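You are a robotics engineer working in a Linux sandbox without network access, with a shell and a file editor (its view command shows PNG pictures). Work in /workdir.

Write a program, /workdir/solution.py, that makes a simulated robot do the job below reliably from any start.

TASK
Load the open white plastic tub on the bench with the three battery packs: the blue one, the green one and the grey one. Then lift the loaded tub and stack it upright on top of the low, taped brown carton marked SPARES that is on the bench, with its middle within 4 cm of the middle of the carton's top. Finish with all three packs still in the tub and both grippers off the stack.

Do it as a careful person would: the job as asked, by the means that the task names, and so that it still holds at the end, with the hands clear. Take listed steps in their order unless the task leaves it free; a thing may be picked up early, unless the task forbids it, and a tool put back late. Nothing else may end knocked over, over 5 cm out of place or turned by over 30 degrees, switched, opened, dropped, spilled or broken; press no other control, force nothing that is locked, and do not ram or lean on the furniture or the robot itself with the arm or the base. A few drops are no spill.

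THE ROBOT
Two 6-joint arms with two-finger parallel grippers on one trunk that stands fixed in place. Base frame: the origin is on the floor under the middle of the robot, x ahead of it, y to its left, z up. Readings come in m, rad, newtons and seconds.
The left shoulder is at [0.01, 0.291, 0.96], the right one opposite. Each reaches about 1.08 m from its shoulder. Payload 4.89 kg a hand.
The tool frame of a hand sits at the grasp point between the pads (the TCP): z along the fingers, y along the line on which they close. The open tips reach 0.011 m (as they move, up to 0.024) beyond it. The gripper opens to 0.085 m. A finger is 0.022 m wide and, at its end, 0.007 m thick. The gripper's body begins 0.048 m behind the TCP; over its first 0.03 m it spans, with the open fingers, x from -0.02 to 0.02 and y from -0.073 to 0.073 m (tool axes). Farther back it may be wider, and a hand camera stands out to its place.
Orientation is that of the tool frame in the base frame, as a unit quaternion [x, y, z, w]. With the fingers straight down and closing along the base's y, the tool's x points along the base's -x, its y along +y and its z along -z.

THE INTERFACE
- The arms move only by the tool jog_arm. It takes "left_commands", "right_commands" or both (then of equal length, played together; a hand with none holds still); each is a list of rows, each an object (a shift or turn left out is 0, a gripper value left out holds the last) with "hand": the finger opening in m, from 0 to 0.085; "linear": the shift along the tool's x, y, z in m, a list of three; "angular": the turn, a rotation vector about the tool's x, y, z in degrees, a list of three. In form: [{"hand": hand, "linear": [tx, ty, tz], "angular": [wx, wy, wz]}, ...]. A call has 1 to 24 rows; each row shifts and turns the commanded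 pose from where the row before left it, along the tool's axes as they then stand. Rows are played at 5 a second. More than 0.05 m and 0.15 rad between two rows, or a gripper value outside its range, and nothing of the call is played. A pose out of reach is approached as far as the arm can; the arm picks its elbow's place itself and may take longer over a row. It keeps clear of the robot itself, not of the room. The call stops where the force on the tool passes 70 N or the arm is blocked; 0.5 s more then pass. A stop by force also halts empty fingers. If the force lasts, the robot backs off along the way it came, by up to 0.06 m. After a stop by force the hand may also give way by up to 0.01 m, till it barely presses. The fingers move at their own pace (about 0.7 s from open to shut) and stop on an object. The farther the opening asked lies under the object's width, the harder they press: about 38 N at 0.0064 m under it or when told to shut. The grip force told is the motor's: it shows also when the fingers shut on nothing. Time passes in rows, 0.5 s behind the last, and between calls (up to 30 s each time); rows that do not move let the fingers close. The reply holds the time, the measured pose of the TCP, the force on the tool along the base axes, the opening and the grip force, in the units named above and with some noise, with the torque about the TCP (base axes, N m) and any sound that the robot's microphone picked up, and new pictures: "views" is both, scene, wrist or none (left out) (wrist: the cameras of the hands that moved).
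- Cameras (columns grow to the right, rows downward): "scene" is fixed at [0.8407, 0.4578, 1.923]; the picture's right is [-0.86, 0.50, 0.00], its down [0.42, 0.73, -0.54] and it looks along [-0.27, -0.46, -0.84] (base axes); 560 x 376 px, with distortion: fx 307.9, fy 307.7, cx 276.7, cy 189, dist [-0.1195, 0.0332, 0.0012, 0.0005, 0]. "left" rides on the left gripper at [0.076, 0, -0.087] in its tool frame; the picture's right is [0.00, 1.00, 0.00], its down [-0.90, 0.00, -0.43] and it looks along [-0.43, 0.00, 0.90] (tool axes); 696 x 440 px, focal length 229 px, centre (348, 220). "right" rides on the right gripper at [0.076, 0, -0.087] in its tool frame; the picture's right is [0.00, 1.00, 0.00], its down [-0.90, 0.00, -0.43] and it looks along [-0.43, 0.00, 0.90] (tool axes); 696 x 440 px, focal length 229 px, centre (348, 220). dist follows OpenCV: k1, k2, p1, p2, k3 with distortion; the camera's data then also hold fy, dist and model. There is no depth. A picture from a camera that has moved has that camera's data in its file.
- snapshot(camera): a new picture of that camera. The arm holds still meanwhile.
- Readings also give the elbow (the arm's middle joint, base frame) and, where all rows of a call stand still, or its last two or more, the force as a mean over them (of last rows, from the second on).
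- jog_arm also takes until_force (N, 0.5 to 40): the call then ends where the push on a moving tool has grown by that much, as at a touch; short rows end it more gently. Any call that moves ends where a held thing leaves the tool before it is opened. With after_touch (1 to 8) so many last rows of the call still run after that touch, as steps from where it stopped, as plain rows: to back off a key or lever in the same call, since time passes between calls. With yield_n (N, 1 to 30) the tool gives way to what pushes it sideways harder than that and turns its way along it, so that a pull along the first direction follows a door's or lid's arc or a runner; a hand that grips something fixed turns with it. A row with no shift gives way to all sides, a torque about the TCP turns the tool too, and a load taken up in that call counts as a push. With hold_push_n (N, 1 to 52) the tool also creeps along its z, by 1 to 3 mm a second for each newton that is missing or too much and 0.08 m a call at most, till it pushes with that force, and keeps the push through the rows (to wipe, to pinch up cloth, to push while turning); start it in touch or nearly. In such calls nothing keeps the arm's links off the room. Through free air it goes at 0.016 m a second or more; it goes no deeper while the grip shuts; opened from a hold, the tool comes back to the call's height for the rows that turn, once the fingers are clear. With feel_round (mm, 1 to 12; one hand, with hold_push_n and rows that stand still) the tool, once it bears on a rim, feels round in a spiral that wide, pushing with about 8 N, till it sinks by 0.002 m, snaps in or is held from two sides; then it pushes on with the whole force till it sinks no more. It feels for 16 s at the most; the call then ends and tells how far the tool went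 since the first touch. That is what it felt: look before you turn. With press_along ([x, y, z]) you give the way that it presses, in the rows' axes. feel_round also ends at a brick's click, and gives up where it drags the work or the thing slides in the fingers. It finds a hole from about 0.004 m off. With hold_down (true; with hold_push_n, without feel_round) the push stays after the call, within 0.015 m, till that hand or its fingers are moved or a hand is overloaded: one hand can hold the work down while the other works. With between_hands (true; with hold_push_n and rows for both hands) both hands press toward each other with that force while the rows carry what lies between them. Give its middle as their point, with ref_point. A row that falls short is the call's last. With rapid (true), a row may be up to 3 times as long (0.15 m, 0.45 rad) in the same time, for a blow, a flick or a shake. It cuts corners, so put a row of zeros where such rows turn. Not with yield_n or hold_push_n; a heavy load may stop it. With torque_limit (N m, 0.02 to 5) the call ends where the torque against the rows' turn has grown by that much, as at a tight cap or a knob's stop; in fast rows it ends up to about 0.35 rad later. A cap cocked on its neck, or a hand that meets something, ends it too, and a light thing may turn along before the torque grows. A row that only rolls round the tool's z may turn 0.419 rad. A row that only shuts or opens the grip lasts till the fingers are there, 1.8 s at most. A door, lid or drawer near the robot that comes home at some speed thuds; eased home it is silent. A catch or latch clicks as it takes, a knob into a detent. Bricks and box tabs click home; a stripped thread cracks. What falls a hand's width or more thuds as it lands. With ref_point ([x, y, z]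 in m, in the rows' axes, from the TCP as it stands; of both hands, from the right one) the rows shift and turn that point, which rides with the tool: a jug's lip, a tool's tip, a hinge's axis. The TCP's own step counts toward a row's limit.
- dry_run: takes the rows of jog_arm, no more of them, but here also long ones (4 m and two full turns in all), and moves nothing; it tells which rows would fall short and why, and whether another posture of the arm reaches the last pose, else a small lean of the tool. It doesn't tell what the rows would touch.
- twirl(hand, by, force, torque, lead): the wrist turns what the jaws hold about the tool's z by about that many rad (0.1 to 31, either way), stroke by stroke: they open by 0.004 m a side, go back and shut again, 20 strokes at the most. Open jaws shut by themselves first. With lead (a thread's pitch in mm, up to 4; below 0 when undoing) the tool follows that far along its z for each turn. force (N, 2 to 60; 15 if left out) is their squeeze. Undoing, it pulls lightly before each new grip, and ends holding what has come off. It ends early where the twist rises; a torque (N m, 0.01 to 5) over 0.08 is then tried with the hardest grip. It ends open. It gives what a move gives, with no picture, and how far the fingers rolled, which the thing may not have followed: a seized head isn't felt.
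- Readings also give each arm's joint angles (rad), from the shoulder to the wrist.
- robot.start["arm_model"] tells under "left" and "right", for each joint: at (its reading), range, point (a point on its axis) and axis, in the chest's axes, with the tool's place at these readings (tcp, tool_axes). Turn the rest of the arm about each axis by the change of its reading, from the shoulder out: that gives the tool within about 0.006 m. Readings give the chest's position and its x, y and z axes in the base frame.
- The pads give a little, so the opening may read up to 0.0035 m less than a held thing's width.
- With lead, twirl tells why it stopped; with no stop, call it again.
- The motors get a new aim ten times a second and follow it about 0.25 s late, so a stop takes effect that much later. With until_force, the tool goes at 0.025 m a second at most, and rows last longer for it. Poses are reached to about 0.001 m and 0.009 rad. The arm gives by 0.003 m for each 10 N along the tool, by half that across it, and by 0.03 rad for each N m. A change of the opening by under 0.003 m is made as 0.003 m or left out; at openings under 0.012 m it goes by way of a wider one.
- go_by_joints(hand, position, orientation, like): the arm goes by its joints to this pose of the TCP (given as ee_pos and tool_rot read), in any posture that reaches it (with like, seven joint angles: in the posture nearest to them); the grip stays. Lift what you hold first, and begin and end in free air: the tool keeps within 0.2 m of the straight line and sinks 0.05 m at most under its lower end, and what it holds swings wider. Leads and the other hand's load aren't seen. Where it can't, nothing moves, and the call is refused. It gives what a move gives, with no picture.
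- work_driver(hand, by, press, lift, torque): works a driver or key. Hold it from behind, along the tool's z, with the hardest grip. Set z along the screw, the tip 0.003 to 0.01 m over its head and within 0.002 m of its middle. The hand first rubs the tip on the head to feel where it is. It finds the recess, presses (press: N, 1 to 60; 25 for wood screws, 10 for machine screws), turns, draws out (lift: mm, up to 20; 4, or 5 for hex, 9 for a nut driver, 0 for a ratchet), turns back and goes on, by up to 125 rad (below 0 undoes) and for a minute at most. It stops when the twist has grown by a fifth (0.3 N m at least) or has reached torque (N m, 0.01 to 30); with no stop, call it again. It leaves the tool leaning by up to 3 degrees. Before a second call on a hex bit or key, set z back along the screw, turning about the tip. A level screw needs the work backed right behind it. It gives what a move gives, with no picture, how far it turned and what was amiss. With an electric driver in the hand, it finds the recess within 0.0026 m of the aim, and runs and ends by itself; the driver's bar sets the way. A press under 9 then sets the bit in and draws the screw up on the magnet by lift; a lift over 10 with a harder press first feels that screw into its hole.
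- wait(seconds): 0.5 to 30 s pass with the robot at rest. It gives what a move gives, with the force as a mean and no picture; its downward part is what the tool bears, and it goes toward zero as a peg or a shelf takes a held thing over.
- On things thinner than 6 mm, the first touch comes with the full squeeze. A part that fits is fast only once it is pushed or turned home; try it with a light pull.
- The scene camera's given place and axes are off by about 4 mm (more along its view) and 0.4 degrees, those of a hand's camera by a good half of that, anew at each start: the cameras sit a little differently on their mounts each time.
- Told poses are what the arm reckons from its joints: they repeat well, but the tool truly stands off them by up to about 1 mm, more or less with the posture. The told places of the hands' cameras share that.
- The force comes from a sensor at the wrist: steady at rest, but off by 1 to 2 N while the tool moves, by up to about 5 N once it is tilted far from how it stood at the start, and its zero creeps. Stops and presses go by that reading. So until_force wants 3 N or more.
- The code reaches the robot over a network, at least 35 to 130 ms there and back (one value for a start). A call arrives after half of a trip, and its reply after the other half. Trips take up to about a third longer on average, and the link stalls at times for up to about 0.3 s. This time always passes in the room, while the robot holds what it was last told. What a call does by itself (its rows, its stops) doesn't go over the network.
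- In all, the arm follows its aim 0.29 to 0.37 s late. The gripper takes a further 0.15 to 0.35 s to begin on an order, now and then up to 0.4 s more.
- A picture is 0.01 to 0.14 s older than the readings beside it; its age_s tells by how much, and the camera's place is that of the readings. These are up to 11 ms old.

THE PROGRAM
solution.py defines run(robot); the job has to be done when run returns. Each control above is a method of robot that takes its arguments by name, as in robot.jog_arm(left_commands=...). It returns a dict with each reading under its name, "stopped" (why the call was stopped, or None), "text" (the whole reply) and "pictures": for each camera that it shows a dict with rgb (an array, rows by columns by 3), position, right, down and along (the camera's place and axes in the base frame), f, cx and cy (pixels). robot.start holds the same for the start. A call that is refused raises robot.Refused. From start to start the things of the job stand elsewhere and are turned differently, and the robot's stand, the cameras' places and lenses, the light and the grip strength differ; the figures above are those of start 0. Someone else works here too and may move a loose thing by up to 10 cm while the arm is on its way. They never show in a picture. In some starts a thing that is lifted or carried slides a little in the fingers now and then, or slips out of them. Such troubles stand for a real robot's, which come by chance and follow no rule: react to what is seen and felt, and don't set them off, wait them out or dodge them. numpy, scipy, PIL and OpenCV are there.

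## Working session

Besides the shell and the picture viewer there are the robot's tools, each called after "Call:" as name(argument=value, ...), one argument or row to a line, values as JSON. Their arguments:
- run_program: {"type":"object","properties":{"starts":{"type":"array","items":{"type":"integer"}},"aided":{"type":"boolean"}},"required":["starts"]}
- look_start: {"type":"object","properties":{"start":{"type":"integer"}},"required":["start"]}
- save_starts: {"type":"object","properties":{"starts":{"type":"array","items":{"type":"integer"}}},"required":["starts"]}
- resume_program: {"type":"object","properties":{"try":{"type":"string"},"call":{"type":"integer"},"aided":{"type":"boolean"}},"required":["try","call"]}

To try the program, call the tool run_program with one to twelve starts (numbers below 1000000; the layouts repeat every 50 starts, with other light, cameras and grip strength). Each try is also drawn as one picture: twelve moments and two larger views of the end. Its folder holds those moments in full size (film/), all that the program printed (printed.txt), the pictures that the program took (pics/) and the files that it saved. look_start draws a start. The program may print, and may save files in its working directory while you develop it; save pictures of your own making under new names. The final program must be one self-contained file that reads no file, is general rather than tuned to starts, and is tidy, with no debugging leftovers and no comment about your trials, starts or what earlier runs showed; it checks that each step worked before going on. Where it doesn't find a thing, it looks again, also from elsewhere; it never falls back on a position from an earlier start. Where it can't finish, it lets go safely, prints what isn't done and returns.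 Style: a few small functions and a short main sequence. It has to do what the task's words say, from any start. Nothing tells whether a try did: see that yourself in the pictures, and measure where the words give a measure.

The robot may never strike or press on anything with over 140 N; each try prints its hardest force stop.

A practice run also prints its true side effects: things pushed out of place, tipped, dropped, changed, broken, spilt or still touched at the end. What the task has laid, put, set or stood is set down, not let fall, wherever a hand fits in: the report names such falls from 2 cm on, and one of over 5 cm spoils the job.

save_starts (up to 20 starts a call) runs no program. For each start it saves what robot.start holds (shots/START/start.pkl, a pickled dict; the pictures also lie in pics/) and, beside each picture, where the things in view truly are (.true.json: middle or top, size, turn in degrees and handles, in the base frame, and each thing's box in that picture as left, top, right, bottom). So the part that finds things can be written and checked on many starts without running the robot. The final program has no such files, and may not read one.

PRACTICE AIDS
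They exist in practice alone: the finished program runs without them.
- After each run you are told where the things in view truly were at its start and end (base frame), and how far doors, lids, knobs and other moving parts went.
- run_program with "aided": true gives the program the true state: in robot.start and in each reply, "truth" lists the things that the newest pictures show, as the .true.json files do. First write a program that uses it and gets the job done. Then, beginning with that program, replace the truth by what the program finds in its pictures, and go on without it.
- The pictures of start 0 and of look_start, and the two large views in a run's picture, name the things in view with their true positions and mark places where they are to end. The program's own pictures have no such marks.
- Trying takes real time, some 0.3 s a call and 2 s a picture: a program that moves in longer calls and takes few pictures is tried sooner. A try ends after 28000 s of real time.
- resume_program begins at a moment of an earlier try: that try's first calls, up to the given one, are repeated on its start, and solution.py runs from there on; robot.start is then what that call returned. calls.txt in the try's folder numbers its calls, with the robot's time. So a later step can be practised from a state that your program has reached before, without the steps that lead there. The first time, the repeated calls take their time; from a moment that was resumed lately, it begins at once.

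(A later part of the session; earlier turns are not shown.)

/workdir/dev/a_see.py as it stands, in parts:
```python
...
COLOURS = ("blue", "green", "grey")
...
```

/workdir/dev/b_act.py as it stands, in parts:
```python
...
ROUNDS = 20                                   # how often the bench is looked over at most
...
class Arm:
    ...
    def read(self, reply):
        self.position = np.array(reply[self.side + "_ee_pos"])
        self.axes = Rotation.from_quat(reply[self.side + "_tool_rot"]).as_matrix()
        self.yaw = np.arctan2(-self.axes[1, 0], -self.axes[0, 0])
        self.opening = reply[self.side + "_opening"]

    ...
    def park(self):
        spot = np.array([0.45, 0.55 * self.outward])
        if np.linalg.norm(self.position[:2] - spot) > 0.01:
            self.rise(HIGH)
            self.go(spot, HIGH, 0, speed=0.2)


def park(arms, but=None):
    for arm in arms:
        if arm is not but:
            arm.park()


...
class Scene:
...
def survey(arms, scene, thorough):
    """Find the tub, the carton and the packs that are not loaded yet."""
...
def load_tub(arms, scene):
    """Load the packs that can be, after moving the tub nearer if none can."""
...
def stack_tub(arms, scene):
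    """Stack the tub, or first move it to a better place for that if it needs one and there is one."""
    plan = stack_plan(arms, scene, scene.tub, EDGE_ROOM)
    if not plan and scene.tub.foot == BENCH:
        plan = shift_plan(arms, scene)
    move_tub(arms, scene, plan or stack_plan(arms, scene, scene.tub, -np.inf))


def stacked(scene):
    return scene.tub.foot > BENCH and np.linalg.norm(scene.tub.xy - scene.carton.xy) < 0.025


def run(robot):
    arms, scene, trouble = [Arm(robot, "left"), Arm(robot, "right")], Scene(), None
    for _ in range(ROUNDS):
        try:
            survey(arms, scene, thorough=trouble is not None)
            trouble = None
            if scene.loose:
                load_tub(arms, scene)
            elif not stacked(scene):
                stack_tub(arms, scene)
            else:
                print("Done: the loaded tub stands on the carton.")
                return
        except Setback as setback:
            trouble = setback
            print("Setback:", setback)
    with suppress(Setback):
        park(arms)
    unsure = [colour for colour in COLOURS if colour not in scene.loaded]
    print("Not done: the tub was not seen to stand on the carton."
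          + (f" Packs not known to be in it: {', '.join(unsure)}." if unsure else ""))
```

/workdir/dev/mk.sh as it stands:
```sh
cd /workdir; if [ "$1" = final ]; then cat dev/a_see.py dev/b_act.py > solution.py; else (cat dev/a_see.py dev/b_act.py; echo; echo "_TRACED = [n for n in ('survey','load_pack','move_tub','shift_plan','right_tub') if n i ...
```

Call:
run_program(
  starts=[57,66,67,68,69,70,71,72,73,74,75,76],
  aided=true,
)

```text
start 57: the program ran to its end; ended at 239 s after 117 calls; force stops 0; side effects: none; picture: runs/016_start57/film.png
truly, at the start (base frame, m): battery pack middle [0.579, 0.214, 0.927], turned 85.0 degrees; storage tub middle [0.62, -0.07, 1.0], turned -93.0 degrees; battery pack middle [0.75, 0.272, 0.927], turned 172.0 degrees; battery pack middle [0.668, 0.209, 0.927], turned 5.0 degrees; cardboard box middle [0.646, -0.396, 0.955], turned -85.0 degrees
truly, at the end (base frame, m): storage tub middle [0.65, -0.397, 1.11], turned -93.0 degrees; cardboard box middle [0.646, -0.396, 0.955], turned -85.0 degrees; vice jaw middle [0.561, 0.62, 0.97], slid to 0.0 (shut 0.0, open 0.08); vice screw bar middle [0.486, 0.62, 0.946], turned to 0.0 degrees (shut 0.0, open 200.0); sanding block middle [0.64, 0.41, 0.915], turned -85.0 degrees; hand brush middle [0.828, -0.29, 0.939], turned -90.0 degrees
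truly, parts that move: servo tester switch slides from 0 (shut) to 10 (open) mm: 0 at the start, 0 to 0 on the way, 0 at the end; vice jaw slides from 0 (shut) to 80 (open) mm: 0 at the start, 0 to 0 on the way, 0 at the end; servo dial turns from 0 (shut) to 120 (open) degrees: 0 at the start, 0 to 0 on the way, 0 at the end; sweep key slides from 0 (shut) to 2 (open) mm: -0 at the start, -0 to -0 on the way, -0 at the end; servo horn turns from -70 (shut) to 70 (open) degrees: 22 at the start, 22 to 22 on the way, 22 at the end; vice screw bar turns from 0 (shut) to 200 (open) degrees: 0 at the start, 0 to 0 on the way, 0 at the end; test key slides from 0 (shut) to 2 (open) mm: -0 at the start, -0 to -0 on the way, -0 at the end; flux remover bottle trigger turns from 0 (shut) to 20 (open) degrees: -0 at the start, -0 to -0 on the way, -0 at the end
Done: the loaded tub stands on the carton.

start 66: the program ran to its end; ended at 221 s after 114 calls; force stops 0; side effects: none; picture: runs/016_start66/film.png
truly, at the start (base frame, m): battery pack middle [0.717, -0.033, 0.927], turned 99.0 degrees; storage tub middle [0.644, -0.17, 1.0], turned -16.0 degrees; battery pack middle [0.754, 0.046, 0.927], turned -179.0 degrees; battery pack middle [0.618, 0.259, 0.927], turned -171.0 degrees; cardboard box middle [0.663, -0.502, 0.955], turned 83.0 degrees
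truly, at the end (base frame, m): battery pack middle [0.703, -0.515, 1.041], turned -105.0 degrees; storage tub middle [0.663, -0.505, 1.11], turned -16.0 degrees; battery pack middle [0.622, -0.495, 1.041], turned -105.0 degrees; battery pack middle [0.666, -0.502, 1.041], turned -106.0 degrees; cardboard box middle [0.663, -0.502, 0.955], turned 83.0 degrees; vice jaw middle [0.561, 0.67, 0.97], slid to 0.0 (shut 0.0, open 0.08); vice screw bar middle [0.486, 0.67, 0.946], turned to 0.0 degrees (shut 0.0, open 200.0); sanding block middle [0.64, 0.46, 0.915], turned -85.0 degrees; hand brush middle [0.828, -0.24, 0.939], turned -90.0 degrees
truly, parts that move: servo tester switch slides from 0 (shut) to 10 (open) mm: 0 at the start, 0 to 0 on the way, 0 at the end; servo dial turns from 0 (shut) to 120 (open) degrees: 0 at the start, 0 to 0 on the way, 0 at the end; sweep key slides from 0 (shut) to 2 (open) mm: -0 at the start, -0 to -0 on the way, -0 at the end; servo horn turns from -70 (shut) to 70 (open) degrees: 22 at the start, 22 to 22 on the way, 22 at the end; vice jaw slides from 0 (shut) to 80 (open) mm: 0 at the start, 0 to 0 on the way, 0 at the end; voltage dial turns from 0 (shut) to 120 (open) degrees: 0 at the start, 0 to 0 on the way, 0 at the end; vice screw bar turns from 0 (shut) to 200 (open) degrees: 0 at the start, 0 to 0 on the way, 0 at the end; test key slides from 0 (shut) to 2 (open) mm: -0 at the start, -0 to -0 on the way, -0 at the end
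Done: the loaded tub stands on the carton.

start 67: the program ran to its end; ended at 297 s after 150 calls; force stops 0; side effects: none; picture: runs/016_start67/film.png
truly, at the start (base frame, m): battery pack middle [0.744, 0.315, 0.927], turned -29.0 degrees; storage tub middle [0.66, -0.127, 1.0], turned 65.0 degrees; battery pack middle [0.71, 0.165, 0.927], turned -145.0 degrees; battery pack middle [0.596, 0.314, 0.927], turned 49.0 degrees; cardboard box middle [0.67, -0.37, 0.955], turned -90.0 degrees
truly, at the end (base frame, m): battery pack middle [0.663, -0.416, 1.077], turned -11.0 degrees; storage tub middle [0.67, -0.372, 1.109], turned 80.0 degrees; battery pack middle [0.679, -0.333, 1.041], turned -13.0 degrees; cardboard box middle [0.67, -0.37, 0.955], turned -90.0 degrees; vice jaw middle [0.561, 0.67, 0.97], slid to 0.0 (shut 0.0, open 0.08); vice screw bar middle [0.486, 0.67, 0.946], turned to 0.0 degrees (shut 0.0, open 200.0); sanding block middle [0.64, 0.46, 0.915], turned -85.0 degrees; hand brush middle [0.828, -0.24, 0.939], turned -90.0 degrees
truly, parts that move: servo tester switch slides from 0 (shut) to 10 (open) mm: 0 at the start, 0 to 0 on the way, 0 at the end; servo dial turns from 0 (shut) to 120 (open) degrees: 0 at the start, 0 to 0 on the way, 0 at the end; servo horn turns from -70 (shut) to 70 (open) degrees: 22 at the start, 22 to 22 on the way, 22 at the end; vice jaw slides from 0 (shut) to 80 (open) mm: 0 at the start, 0 to 0 on the way, 0 at the end; voltage dial turns from 0 (shut) to 120 (open) degrees: 0 at the start, 0 to 0 on the way, 0 at the end; sweep key slides from 0 (shut) to 2 (open) mm: -0 at the start, -0 to -0 on the way, -0 at the end; vice screw bar turns from 0 (shut)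 to 200 (open) degrees: 0 at the start, 0 to 0 on the way, 0 at the end; test key slides from 0 (shut) to 2 (open) mm: -0 at the start, -0 to -0 on the way, -0 at the end
Done: the loaded tub stands on the carton.

start 68: the program ran to its end; ended at 377 s after 183 calls; force stops 0; side effects: none; picture: runs/016_start68/film.png
truly, at the start (base frame, m): battery pack middle [0.683, 0.365, 0.927], turned -166.0 degrees; storage tub middle [0.662, 0.015, 1.0], turned 104.0 degrees; battery pack middle [0.604, 0.232, 0.927], turned 167.0 degrees; battery pack middle [0.7, 0.212, 0.927], turned -100.0 degrees; cardboard box middle [0.597, -0.243, 0.955], turned 89.0 degrees
truly, at the end (base frame, m): battery pack middle [0.59, -0.191, 1.041], turned -166.0 degrees; storage tub middle [0.602, -0.249, 1.109], turned 104.0 degrees; battery pack middle [0.602, -0.248, 1.041], turned -166.0 degrees; battery pack middle [0.616, -0.288, 1.041], turned 13.0 degrees; cardboard box middle [0.597, -0.243, 0.955], turned 89.0 degrees; vice jaw middle [0.511, 0.72, 0.97], slid to 0.0 (shut 0.0, open 0.08); hand brush middle [0.778, -0.19, 0.939], turned -90.0 degrees; sanding block middle [0.59, 0.51, 0.915], turned -85.0 degrees; screwdriver middle [0.856, -0.173, 0.906], turned -119.0 degrees; printed panel middle [0.72, 0.51, 0.906], turned -87.0 degrees
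truly, parts that move: servo tester switch slides from 0 (shut) to 10 (open) mm: 0 at the start, 0 to 0 on the way, 0 at the end; servo dial turns from 0 (shut) to 120 (open) degrees: 0 at the start, 0 to 0 on the way, 0 at the end; sweep key slides from 0 (shut) to 2 (open) mm: -0 at the start, -0 to -0 on the way, -0 at the end; servo horn turns from -70 (shut) to 70 (open) degrees: 22 at the start, 22 to 22 on the way, 22 at the end; voltage dial turns from 0 (shut) to 120 (open) degrees: 0 at the start, 0 to 0 on the way, 0 at the end; supply switch slides from 0 (shut) to 10 (open) mm: -0 at the start, -0 to -0 on the way, -0 at the end; output key slides from 0 (shut) to 2 (open) mm: -0 at the start, -0 to -0 on the way, -0 at the end; vice jaw slides from 0 (shut) to 80 (open) mm: 0 at the start, 0 to 0 on the way, 0 at the end
Setback: stopped in row 5 (left hand): the held thing left the tool; the commanded pose is now the measured one
Setback: stopped in row 10 (left hand): the held thing left the tool; the commanded pose is now the measured one
Done: the loaded tub stands on the carton.

start 69: the program ran to its end; ended at 370 s after 187 calls; force stops 0; side effects: none; picture: runs/016_start69/film.png
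truly, at the start (base frame, m): battery pack middle [0.614, 0.18, 0.927], turned -93.0 degrees; storage tub middle [0.533, 0.041, 1.0], turned -90.0 degrees; battery pack middle [0.744, 0.272, 0.927], turned 90.0 degrees; battery pack middle [0.573, 0.342, 0.927], turned -31.0 degrees; cardboard box middle [0.605, -0.488, 0.955], turned 168.0 degrees
truly, at the end (base frame, m): storage tub middle [0.609, -0.485, 1.109], turned -59.0 degrees; cardboard box middle [0.605, -0.488, 0.955], turned 168.0 degrees; vice jaw middle [0.511, 0.72, 0.97], slid to 0.0 (shut 0.0, open 0.08); vice screw bar middle [0.436, 0.72, 0.946], turned to 0.0 degrees (shut 0.0, open 200.0); hand brush middle [0.778, -0.19, 0.939], turned -90.0 degrees; sanding block middle [0.59, 0.51, 0.915], turned -85.0 degrees; screwdriver middle [0.856, -0.173, 0.906], turned -119.0 degrees; printed panel middle [0.72, 0.51, 0.906], turned -87.0 degrees
truly, parts that move: servo tester switch slides from 0 (shut) to 10 (open) mm: 0 at the start, 0 to 0 on the way, 0 at the end; servo dial turns from 0 (shut) to 120 (open) degrees: 0 at the start, 0 to 0 on the way, 0 at the end; sweep key slides from 0 (shut) to 2 (open) mm: -0 at the start, -0 to -0 on the way, -0 at the end; servo horn turns from -70 (shut) to 70 (open) degrees: 22 at the start, 22 to 22 on the way, 22 at the end; voltage dial turns from 0 (shut) to 120 (open) degrees: 0 at the start, 0 to 0 on the way, 0 at the end; supply switch slides from 0 (shut) to 10 (open) mm: -0 at the start, -0 to -0 on the way, -0 at the end; output key slides from 0 (shut) to 2 (open) mm: -0 at the start, -0 to -0 on the way, -0 at the end; vice jaw slides from 0 (shut) to 80 (open) mm: 0 at the start, 0 to 0 on the way, 0 at the end
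Setback: stopped in row 6 (left hand): the held thing left the tool; the commanded pose is now the measured one
Done: the loaded tub stands on the carton.

start 70: the program ran to its end; ended at 226 s after 114 calls; force stops 0; side effects: none; picture: runs/016_start70/film.png
truly, at the start (base frame, m): battery pack middle [0.662, 0.196, 0.927], turned 140.0 degrees; storage tub middle [0.68, 0.002, 1.0], turned 104.0 degrees; battery pack middle [0.633, 0.34, 0.927], turned 155.0 degrees; battery pack middle [0.741, 0.328, 0.927], turned 156.0 degrees; cardboard box middle [0.709, -0.454, 0.955], turned -76.0 degrees
truly, at the end (base frame, m): storage tub middle [0.713, -0.454, 1.11], turned 104.0 degrees; cardboard box middle [0.709, -0.454, 0.955], turned -76.0 degrees; vice screw bar middle [0.536, 0.67, 0.946], turned to 0.0 degrees (shut 0.0, open 200.0); vice jaw middle [0.611, 0.67, 0.97], slid to 0.0 (shut 0.0, open 0.08); sanding block middle [0.69, 0.46, 0.915], turned -85.0 degrees; hand brush middle [0.878, -0.241, 0.939], turned -90.0 degrees
truly, parts that move: servo tester switch slides from 0 (shut) to 10 (open) mm: 0 at the start, 0 to 0 on the way, 0 at the end; sweep key slides from 0 (shut) to 2 (open) mm: -0 at the start, -0 to -0 on the way, -0 at the end; vice jaw slides from 0 (shut) to 80 (open) mm: 0 at the start, 0 to 0 on the way, 0 at the end; servo dial turns from 0 (shut) to 120 (open) degrees: 0 at the start, 0 to 0 on the way, 0 at the end; servo horn turns from -70 (shut) to 70 (open) degrees: 22 at the start, 22 to 22 on the way, 22 at the end; vice screw bar turns from 0 (shut) to 200 (open) degrees: 0 at the start, 0 to 0 on the way, 0 at the end; test key slides from 0 (shut) to 2 (open) mm: -0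 at the start, -0 to -0 on the way, -0 at the end; voltage dial turns from 0 (shut) to 120 (open) degrees: 0 at the start, 0 to 0 on the way, 0 at the end
Done: the loaded tub stands on the carton.

start 71: the program ran to its end; ended at 614 s after 292 calls; force stops 0; side effects: none; picture: runs/016_start71/film.png
truly, at the start (base frame, m): battery pack middle [0.738, 0.158, 0.927], turned 74.0 degrees; storage tub middle [0.722, -0.069, 1.0], turned -56.0 degrees; battery pack middle [0.83, 0.246, 0.927], turned 62.0 degrees; battery pack middle [0.674, 0.124, 0.927], turned 91.0 degrees; cardboard box middle [0.684, -0.43, 0.955], turned 99.0 degrees
truly, at the end (base frame, m): storage tub middle [0.686, -0.43, 1.11], turned -85.0 degrees; cardboard box middle [0.684, -0.43, 0.955], turned 99.0 degrees; vice screw bar middle [0.536, 0.62, 0.946], turned to 0.0 degrees (shut 0.0, open 200.0); vice jaw middle [0.611, 0.62, 0.97], slid to 0.0 (shut 0.0, open 0.08); sanding block middle [0.69, 0.41, 0.915], turned -85.0 degrees
truly, parts that move: vice jaw slides from 0 (shut) to 80 (open) mm: 0 at the start, 0 to 0 on the way, 0 at the end; servo tester switch slides from 0 (shut) to 10 (open) mm: 0 at the start, 0 to 0 on the way, 0 at the end; vice screw bar turns from 0 (shut) to 200 (open) degrees: 0 at the start, 0 to 0 on the way, 0 at the end; servo dial turns from 0 (shut) to 120 (open) degrees: 0 at the start, 0 to 0 on the way, 0 at the end; sweep key slides from 0 (shut) to 2 (open) mm: -0 at the start, -0 to -0 on the way, -0 at the end; test key slides from 0 (shut) to 2 (open) mm: -0 at the start, -0 to -0 on the way, -0 at the end; servo horn turns from -70 (shut) to 70 (open) degrees: 22 at the start, 22 to 22 on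 the way, 22 at the end; voltage dial turns from 0 (shut) to 120 (open) degrees: 0 at the start, 0 to 0 on the way, 0 at the end
Setback: the fingers do not get round the grey pack
Setback: the grey thing has moved
Setback: stopped in row 6 (left hand): the held thing left the tool; the commanded pose is now the measured one
Setback: stopped in row 2 (right hand): the held thing left the tool; the commanded pose is now the measured one
Done: the loaded tub stands on the carton.

start 72: the program ran to its end; ended at 229 s after 115 calls; force stops 0; side effects: none; picture: runs/016_start72/film.png
truly, at the start (base frame, m): battery pack middle [0.661, 0.221, 0.927], turned -124.0 degrees; storage tub middle [0.67, -0.031, 1.0], turned 6.0 degrees; battery pack middle [0.782, 0.285, 0.927], turned -108.0 degrees; battery pack middle [0.684, 0.322, 0.927], turned 117.0 degrees; cardboard box middle [0.653, -0.292, 0.955], turned 110.0 degrees
truly, at the end (base frame, m): storage tub middle [0.654, -0.29, 1.11], turned 7.0 degrees; battery pack middle [0.613, -0.296, 1.041], turned 98.0 degrees; cardboard box middle [0.653, -0.292, 0.955], turned 110.0 degrees; vice jaw middle [0.561, 0.67, 0.97], slid to 0.0 (shut 0.0, open 0.08); vice screw bar middle [0.486, 0.67, 0.946], turned to 0.0 degrees (shut 0.0, open 200.0); sanding block middle [0.64, 0.46, 0.915], turned -85.0 degrees; hand brush middle [0.828, -0.24, 0.939], turned -90.0 degrees
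truly, parts that move: servo tester switch slides from 0 (shut) to 10 (open) mm: 0 at the start, 0 to 0 on the way, 0 at the end; servo dial turns from 0 (shut) to 120 (open) degrees: 0 at the start, 0 to 0 on the way, 0 at the end; sweep key slides from 0 (shut) to 2 (open) mm: -0 at the start, -0 to -0 on the way, -0 at the end; servo horn turns from -70 (shut) to 70 (open) degrees: 22 at the start, 22 to 22 on the way, 22 at the end; vice jaw slides from 0 (shut) to 80 (open) mm: 0 at the start, 0 to 0 on the way, 0 at the end; voltage dial turns from 0 (shut) to 120 (open) degrees: 0 at the start, 0 to 0 on the way, 0 at the end; vice screw bar turns from 0 (shut) to 200 (open) degrees: 0 at the start, 0 to 0 on the way, 0 at the end; test key slides from 0 (shut) to 2 (open) mm: -0 at the start, -0 to -0 on the way, -0 at the end
Done: the loaded tub stands on the carton.

start 73: the program ran to its end; ended at 378 s after 201 calls; force stops 0; side effects: none; picture: runs/016_start73/film.png
truly, at the start (base frame, m): battery pack middle [0.655, 0.16, 0.927], turned 18.0 degrees; storage tub middle [0.703, -0.046, 1.0], turned -50.0 degrees; battery pack middle [0.647, 0.276, 0.927], turned 12.0 degrees; battery pack middle [0.745, 0.212, 0.927], turned -81.0 degrees; cardboard box middle [0.691, -0.356, 0.955], turned -105.0 degrees
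truly, at the end (base frame, m): storage tub middle [0.69, -0.355, 1.11], turned -86.0 degrees; cardboard box middle [0.691, -0.356, 0.955], turned -106.0 degrees; vice screw bar middle [0.536, 0.62, 0.946], turned to 0.0 degrees (shut 0.0, open 200.0); vice jaw middle [0.611, 0.62, 0.97], slid to 0.0 (shut 0.0, open 0.08); sanding block middle [0.69, 0.41, 0.915], turned -85.0 degrees
truly, parts that move: vice jaw slides from 0 (shut) to 80 (open) mm: 0 at the start, 0 to 0 on the way, 0 at the end; servo tester switch slides from 0 (shut) to 10 (open) mm: 0 at the start, 0 to 0 on the way, 0 at the end; vice screw bar turns from 0 (shut) to 200 (open) degrees: 0 at the start, 0 to 0 on the way, 0 at the end; servo dial turns from 0 (shut) to 120 (open) degrees: 0 at the start, 0 to 0 on the way, 0 at the end; sweep key slides from 0 (shut) to 2 (open) mm: -0 at the start, -0 to -0 on the way, -0 at the end; test key slides from 0 (shut) to 2 (open) mm: -0 at the start, -0 to -0 on the way, -0 at the end; servo horn turns from -70 (shut) to 70 (open) degrees: 22 at the start, 22 to 22 on the way, 22 at the end; output key slides from 0 (shut) to 2 (open) mm: -0 at the start, -0 to -0 on the way, -0 at the end
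Setback: stopped in row 4 (right hand): the held thing left the tool; the commanded pose is now the measured one
Done: the loaded tub stands on the carton.

start 74: the program ran to its end; ended at 353 s after 186 calls; force stops 0; side effects: none; picture: runs/016_start74/film.png
truly, at the start (base frame, m): battery pack middle [0.694, 0.071, 0.927], turned 89.0 degrees; storage tub middle [0.699, -0.17, 1.0], turned 31.0 degrees; battery pack middle [0.737, -0.027, 0.927], turned 9.0 degrees; battery pack middle [0.784, 0.136, 0.927], turned -177.0 degrees; cardboard box middle [0.72, -0.42, 0.955], turned -90.0 degrees
truly, at the end (base frame, m): storage tub middle [0.716, -0.427, 1.11], turned 106.0 degrees; cardboard box middle [0.72, -0.42, 0.955], turned -90.0 degrees; vice screw bar middle [0.536, 0.62, 0.946], turned to 0.0 degrees (shut 0.0, open 200.0); vice jaw middle [0.611, 0.62, 0.97], slid to 0.0 (shut 0.0, open 0.08); sanding block middle [0.69, 0.41, 0.915], turned -85.0 degrees
truly, parts that move: vice jaw slides from 0 (shut) to 80 (open) mm: 0 at the start, 0 to 0 on the way, 0 at the end; vice screw bar turns from 0 (shut) to 200 (open) degrees: 0 at the start, 0 to 0 on the way, 0 at the end; servo dial turns from 0 (shut) to 120 (open) degrees: 0 at the start, 0 to 0 on the way, 0 at the end; sweep key slides from 0 (shut) to 2 (open) mm: -0 at the start, -0 to -0 on the way, -0 at the end; servo tester switch slides from 0 (shut) to 10 (open) mm: 0 at the start, 0 to 0 on the way, 0 at the end; test key slides from 0 (shut) to 2 (open) mm: -0 at the start, -0 to -0 on the way, -0 at the end; servo horn turns from -70 (shut) to 70 (open) degrees: 22 at the start, 22 to 22 on the way, 22 at the end; output key slides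 from 0 (shut) to 2 (open) mm: -0 at the start, -0 to -0 on the way, -0 at the end
Done: the loaded tub stands on the carton.

start 75: the program ran to its end; ended at 223 s after 114 calls; force stops 0; side effects: none; picture: runs/016_start75/film.png
truly, at the start (base frame, m): battery pack middle [0.613, 0.288, 0.927], turned -26.0 degrees; storage tub middle [0.643, -0.078, 1.0], turned -47.0 degrees; battery pack middle [0.722, 0.18, 0.927], turned -134.0 degrees; battery pack middle [0.74, 0.308, 0.927], turned 24.0 degrees; cardboard box middle [0.648, -0.461, 0.955], turned 67.0 degrees
truly, at the end (base frame, m): storage tub middle [0.648, -0.46, 1.109], turned -47.0 degrees; battery pack middle [0.62, -0.427, 1.041], turned -138.0 degrees; cardboard box middle [0.648, -0.461, 0.955], turned 67.0 degrees; vice jaw middle [0.561, 0.67, 0.97], slid to 0.0 (shut 0.0, open 0.08); vice screw bar middle [0.486, 0.67, 0.946], turned to 0.0 degrees (shut 0.0, open 200.0); sanding block middle [0.64, 0.46, 0.915], turned -85.0 degrees; hand brush middle [0.828, -0.24, 0.939], turned -90.0 degrees
truly, parts that move: servo tester switch slides from 0 (shut) to 10 (open) mm: 0 at the start, 0 to 0 on the way, 0 at the end; servo dial turns from 0 (shut) to 120 (open) degrees: 0 at the start, 0 to 0 on the way, 0 at the end; servo horn turns from -70 (shut) to 70 (open) degrees: 22 at the start, 22 to 22 on the way, 22 at the end; vice jaw slides from 0 (shut) to 80 (open) mm: 0 at the start, 0 to 0 on the way, 0 at the end; voltage dial turns from 0 (shut) to 120 (open) degrees: 0 at the start, 0 to 0 on the way, 0 at the end; sweep key slides from 0 (shut) to 2 (open) mm: -0 at the start, -0 to -0 on the way, -0 at the end; vice screw bar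 turns from 0 (shut) to 200 (open) degrees: 0 at the start, 0 to 0 on the way, 0 at the end; test key slides from 0 (shut) to 2 (open) mm: -0 at the start, -0 to -0 on the way, -0 at the end
Done: the loaded tub stands on the carton.

start 76: the program ran to its end; ended at 244 s after 118 calls; force stops 0; side effects: none; picture: runs/016_start76/film.png
truly, at the start (base frame, m): battery pack middle [0.603, 0.241, 0.927], turned 11.0 degrees; storage tub middle [0.574, -0.072, 1.0], turned 94.0 degrees; battery pack middle [0.655, 0.136, 0.927], turned -158.0 degrees; battery pack middle [0.579, 0.351, 0.927], turned -135.0 degrees; cardboard box middle [0.608, -0.405, 0.955], turned 1.0 degrees
truly, at the end (base frame, m): battery pack middle [0.612, -0.407, 1.041], turned 4.0 degrees; storage tub middle [0.609, -0.405, 1.11], turned 94.0 degrees; battery pack middle [0.613, -0.448, 1.041], turned -176.0 degrees; battery pack middle [0.609, -0.362, 1.041], turned -178.0 degrees; cardboard box middle [0.608, -0.405, 0.955], turned 1.0 degrees; vice jaw middle [0.511, 0.67, 0.97], slid to 0.0 (shut 0.0, open 0.08); vice screw bar middle [0.436, 0.67, 0.946], turned to 0.0 degrees (shut 0.0, open 200.0); hand brush middle [0.778, -0.24, 0.939], turned -90.0 degrees; sanding block middle [0.59, 0.46, 0.915], turned -85.0 degrees; screwdriver middle [0.856, -0.223, 0.906], turned -119.0 degrees
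truly, parts that move: servo tester switch slides from 0 (shut) to 10 (open) mm: 0 at the start, 0 to 0 on the way, 0 at the end; servo dial turns from 0 (shut) to 120 (open) degrees: 0 at the start, 0 to 0 on the way, 0 at the end; servo horn turns from -70 (shut) to 70 (open) degrees: 22 at the start, 22 to 22 on the way, 22 at the end; voltage dial turns from 0 (shut) to 120 (open) degrees: 0 at the start, 0 to 0 on the way, 0 at the end; output key slides from 0 (shut) to 2 (open) mm: -0 at the start, -0 to -0 on the way, -0 at the end; vice jaw slides from 0 (shut) to 80 (open) mm: 0 at the start, 0 to 0 on the way, 0 at the end; sweep key slides from 0 (shut) to 2 (open) mm: -0 at the start, -0 to -0 on the way, -0 at the end; vice screw bar turns from 0 (shut) to 200 (open) degrees: 0 at the start, 0 to 0 on the way, 0 at the end
Done: the loaded tub stands on the carton.
```

```bash
cd /workdir/runs; ls 016_start57; for d in 016_start*; do echo -n "$d: "; grep WEIGHT $d/dev.txt | awk '{printf "%s(%s%s) ", $2,$4,($6=="True"?"S":"")}'; echo; done; cat 016_start57/calls.txt | head -5
```

```text
calls.txt
dev.txt
film
film.png
log.pkl
pics
printed.txt
solution.py
016_start57: 7.13(3S) 
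016_start66: 7.09(3S) 
016_start67: 3.60(1) 6.50(3S) 
016_start68: 6.62(3S) 
016_start69: 5.55(2) 6.79(3S) 
016_start70: 6.62(3S) 
016_start71: 3.93(1) 7.20(3S) 
016_start72: 7.11(3S) 
016_start73: 4.11(1) 7.20(3S) 6.88(3S) 
016_start74: 4.34(1) 6.15(2) 6.76(3S) 
016_start75: 6.96(3S) 
016_start76: 7.22(3S) 
1 2.9 s jog_arm
2 3.8 s jog_arm
3 6.5 s jog_arm
4 6.6 s snapshot
5 8.7 s jog_arm
```

View /workdir/runs/016_start71/film.png

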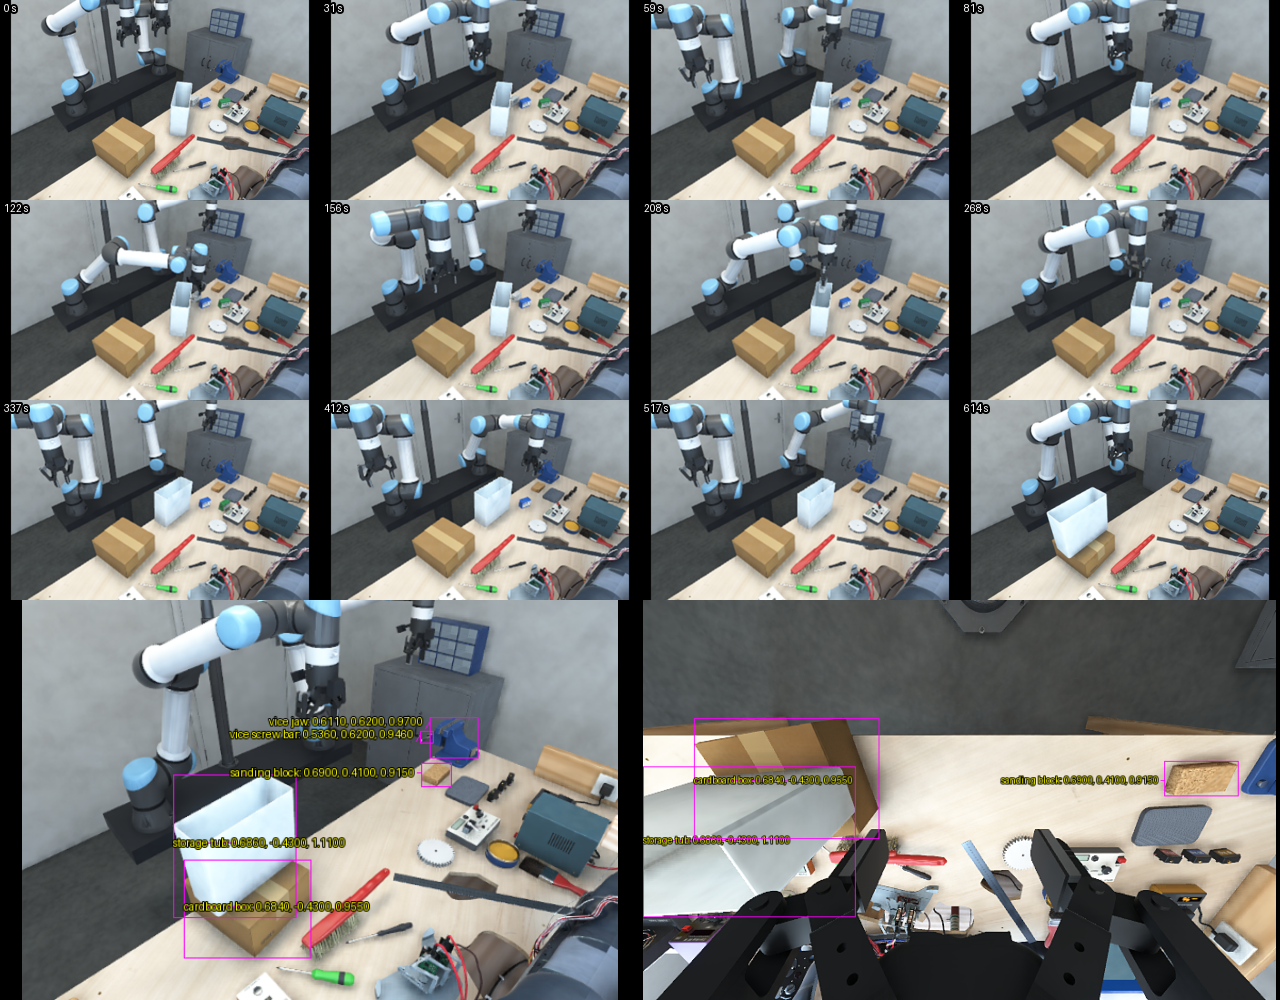

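```bash
cd /workdir/runs; grep -v "   at \|snapshot\|wait" 016_start71/dev.txt | cut -c1-190 | sed -n 1,62p
```

```text
>> survey []
   3.0    TRUTH pack [0.738, 0.158, 0.927] 74.0 tilt 0 [0.9, 0.955]
   3.0    TRUTH  tub [0.722, -0.069, 1.0] -56.0 tilt 0 [0.9, 1.1]
   3.0    TRUTH pack [0.83, 0.246, 0.927] 62.0 tilt 0 [0.9, 0.955]
   3.0    TRUTH pack [0.674, 0.124, 0.927] 91.0 tilt 0 [0.9, 0.955]
   3.0    TRUTH  box [0.684, -0.43, 0.955] 99.0 tilt 0 [0.9, 1.01]
       find survey white 0.57 other 0.24 (0.7223 -0.0687 f0.8959 y-56.1 h0.200)
       find survey brown 0.87 other 0.42 (0.6840 -0.4310 f0.8951 y-81.0 h0.110)
       find survey blue 0.93 other 0.39 (0.7403 0.1600 f0.8914 y75.0 h0.055)
       find survey green 0.89 other 0.24 (0.8325 0.2482 f0.8918 y61.4 h0.055)
       find survey grey 0.82 other 0.34 (0.6775 0.1250 f0.8925 y-88.5 h0.055)
>> load_pack ['right', 'grey']
  34.1 look 4 reach_pack right [0.6519 0.1021 1.1594] yaw -88.4 0.0521
       find confirm grey 0.97 other -0.01 (0.6740 0.1247 f0.8996 y-88.5 h0.055)
  41.7 look 5 reach_pack right [0.6739 0.1256 0.9997] yaw -88.4 0.0521
       find confirm grey 0.89 other 0.17 (0.6753 0.1230 f0.8947 y-88.1 h0.055)
  44.9 jog_arm ["stopped in row 4 (right hand): the force on the tool changed by as much as was asked; the commanded pose now lies on the row's line, as far along as the tool got"]
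!! SETBACK load_pack the fingers do not get round the grey pack
>> survey []
       find survey white 0.70 other 0.14 (0.7223 -0.0687 f0.8959 y-56.2 h0.200)
       find survey brown 1.00 other 0.40 (0.6843 -0.4312 f0.8947 y-81.0 h0.110)
       find survey blue 0.80 other 0.35 (0.7398 0.1597 f0.8921 y75.8 h0.055)
       find survey green 0.78 other 0.11 (0.8308 0.2467 f0.8977 y61.0 h0.055)
       find survey grey 0.68 other 0.34 (0.6760 0.1262 f0.8951 y-89.4 h0.055)
>> load_pack ['right', 'grey']
 114.4 look 14 reach_pack right [0.6508 0.1035 1.1585] yaw -89.4 0.0524
       find confirm grey 0.96 other 0.01 (0.6740 0.1250 f0.9000 y-89.0 h0.055)
 121.9    TRUTH pack [0.658, 0.173, 0.927] 91.0 tilt 0 [0.9, 0.955]
 121.9 look 15 reach_pack right [0.6736 0.1251 1.0006] yaw -88.9 0.0524
       find confirm grey 0.87 other 0.15 (0.6590 0.1730 f0.8940 y-89.4 h0.055)
!! SETBACK load_pack the grey thing has moved
>> survey []
       find survey white 0.71 other 0.23 (0.7223 -0.0687 f0.8962 y-56.2 h0.200)
       find survey brown 1.00 other 0.42 (0.6840 -0.4312 f0.8948 y-81.0 h0.110)
       find survey blue 0.81 other 0.31 (0.7398 0.1597 f0.8921 y75.4 h0.055)
       find survey green 0.78 other 0.12 (0.8313 0.2467 f0.8933 y61.0 h0.055)
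       find survey grey 0.68 other 0.30 (0.6600 0.1752 f0.8940 y88.5 h0.055)
>> load_pack ['right', 'grey']
 189.0 look 24 reach_pack right [0.6196 0.1361 1.1587] yaw -1.4 0.0851
       find confirm grey 0.95 other 0.26 (0.6600 0.1720 f0.8918 y-89.8 h0.055)
 196.7 look 25 reach_pack right [0.6605 0.1715 1.0015] yaw 0.2 0.0851
       find confirm grey 0.86 other 0.01 (0.6610 0.1722 f0.8914 y-89.0 h0.055)
 205.4    TRUTH pack [0.608, 0.123, 1.152] 91.0 tilt 0 [1.125, 1.18]
 207.8    TRUTH pack [0.72, -0.07, 1.152] 123.0 tilt 0 [1.124, 1.179]
 207.8 look 26 load_pack right [ 0.7228 -0.0686  1.1836] yaw 33.6 0.07
       find confirm white 0.82 other 0.10 (0.7223 -0.0697 f0.8962 y-56.2 h0.200)
 209.2    TRUTH pack [0.719, -0.071, 1.153] 123.0 tilt 0 [1.125, 1.18]
 216.6    TRUTH pack [0.72, -0.072, 0.987] 124.0 tilt 0 [0.959, 1.015]
 219.0    TRUTH pack [0.72, -0.071, 0.931] 127.0 tilt 0 [0.904, 0.959]
>> survey []
       find survey white 0.72 other 0.27 (0.7243 -0.0675 f0.8955 y-56.7 h0.200)
       find survey brown 0.98 other 0.42 (0.6838 -0.4310 f0.8951 y-81.0 h0.110)
       find survey blue 0.93 other 0.38 (0.7400 0.1600 f0.8917 y74.6 h0.055)
       find survey green 0.90 other 0.20 (0.8323 0.2485 f0.8918 y61.8 h0.055)
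>> shift_plan []
>> move_tub []
 257.7 look 31 reach_wall right [ 0.6877 -0.0914  1.2602] yaw 123.4 0.04
       find confirm white 0.93 other 0.40 (0.7230 -0.0700 f0.8974 y-56.2 h0.200)
 274.8    TRUTH pack [0.72, -0.072, 0.931] 127.0 tilt 0 [0.904, 0.959]
 275.9    TRUTH  tub [0.721, -0.07, 1.021] -57.0 tilt 1 [0.921, 1.122]
 275.9    TRUTH pack [0.718, -0.072, 0.953] 127.0 tilt 1 [0.925, 0.981]
 277.0    TRUTH  tub [0.722, -0.07, 1.021] -57.0 tilt 1 [0.92, 1.122]
```

```bash
cd /workdir/dev; python3 - <<'E'
s=open('b_act.py').read()
i=s.index('def run(robot):')
s=s[:i]+'''def work(arms, scene):
    """Look, then do what is due, round by round; tells whether the job was seen to be done."""
    troubled = False
    for _ in range(ROUNDS):
        try:
            survey(arms, scene, thorough=troubled)
            troubled = False
            if scene.loose:
                load_tub(arms, scene)
            elif not stacked(scene):
                stack_tub(arms, scene)
            else:
                return True
        except Setback as setback:
            troubled = True
            print("Setback:", setback)
    return False


def run(robot):
    arms, scene = [Arm(robot, "left"), Arm(robot, "right")], Scene()
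    done = work(arms, scene)
    with suppress(Setback):
        park(arms)
    if done:
        print("Done: the loaded tub stands on the carton.")
    else:
        unsure = ", ".join(colour for colour in COLOURS if colour not in scene.loaded) or "none"
        print(f"Not done: the loaded tub was not seen on the carton. Packs not known to be in it: {unsure}.")
'''
open('b_act.py','w').write(s)
E
sh mk.sh; cat slips.py
```

```text
import re,glob,sys,numpy as np
for run in sorted(r for p in sys.argv[1:] for r in glob.glob(f'runs/{p}_start*')):
    segs=[]
    for l in open(run+'/dev.txt'):
        if l.startswith('>>'): segs.append([l])
        elif segs: segs[-1].append(l)
    for s in segs:
        k=[i for i,l in enumerate(s) if 'left the tool' in l and 'jog_arm' in l]
        if not k: continue
        kind='tub' if 'move_tub' in s[0] else 'pack'
        A=[(i,eval(m[1]),float(m[2])) for i,l in enumerate(s) if (m:=re.search(r'at . (\[.*?\]) (\S+) F',l))]
        if not [a for a in A if a[0]<k[0]]: continue
        g=min([a for a in A if a[0]<k[0]],key=lambda a:a[1][2]); st=([a for a in A if a[0]>k[0]]+[None])[0]
        T=[(i,eval(m[1]),m[3]) for i,l in enumerate(s) if (m:=re.search(r'TRUTH +%s (\[.*?\]) (\S+) tilt (\S+)'%kind,l))]
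        b=[t for t in T if t[0]<k[0]]; a=[t for t in T if t[0]>k[0]]
        if kind=='pack': b=[(0,g[1],0)]; a=sorted(a,key=lambda t:np.linalg.norm(np.subtract(t[1],g[1])[:2]))[:1]
        if not b: continue
        d=np.subtract((a or b)[-1][1],b[0][1])[:2]; n=np.subtract(g[1],b[0][1])[:2]; n=n/(np.linalg.norm(n)+1e-9)
        print(run[5:],kind,'rise %.0f side %.0f'%((1000*(st[1][2]-g[1][2]),1000*np.linalg.norm(np.subtract(st[1],g[1])[:2])) if st else (-1,-1)),'moved %.0f'%(1000*np.linalg.norm(d)),'to wall %.0f'%(1000*d@n) if kind=='tub' else '','tilt',(a or b)[-1][2])
```

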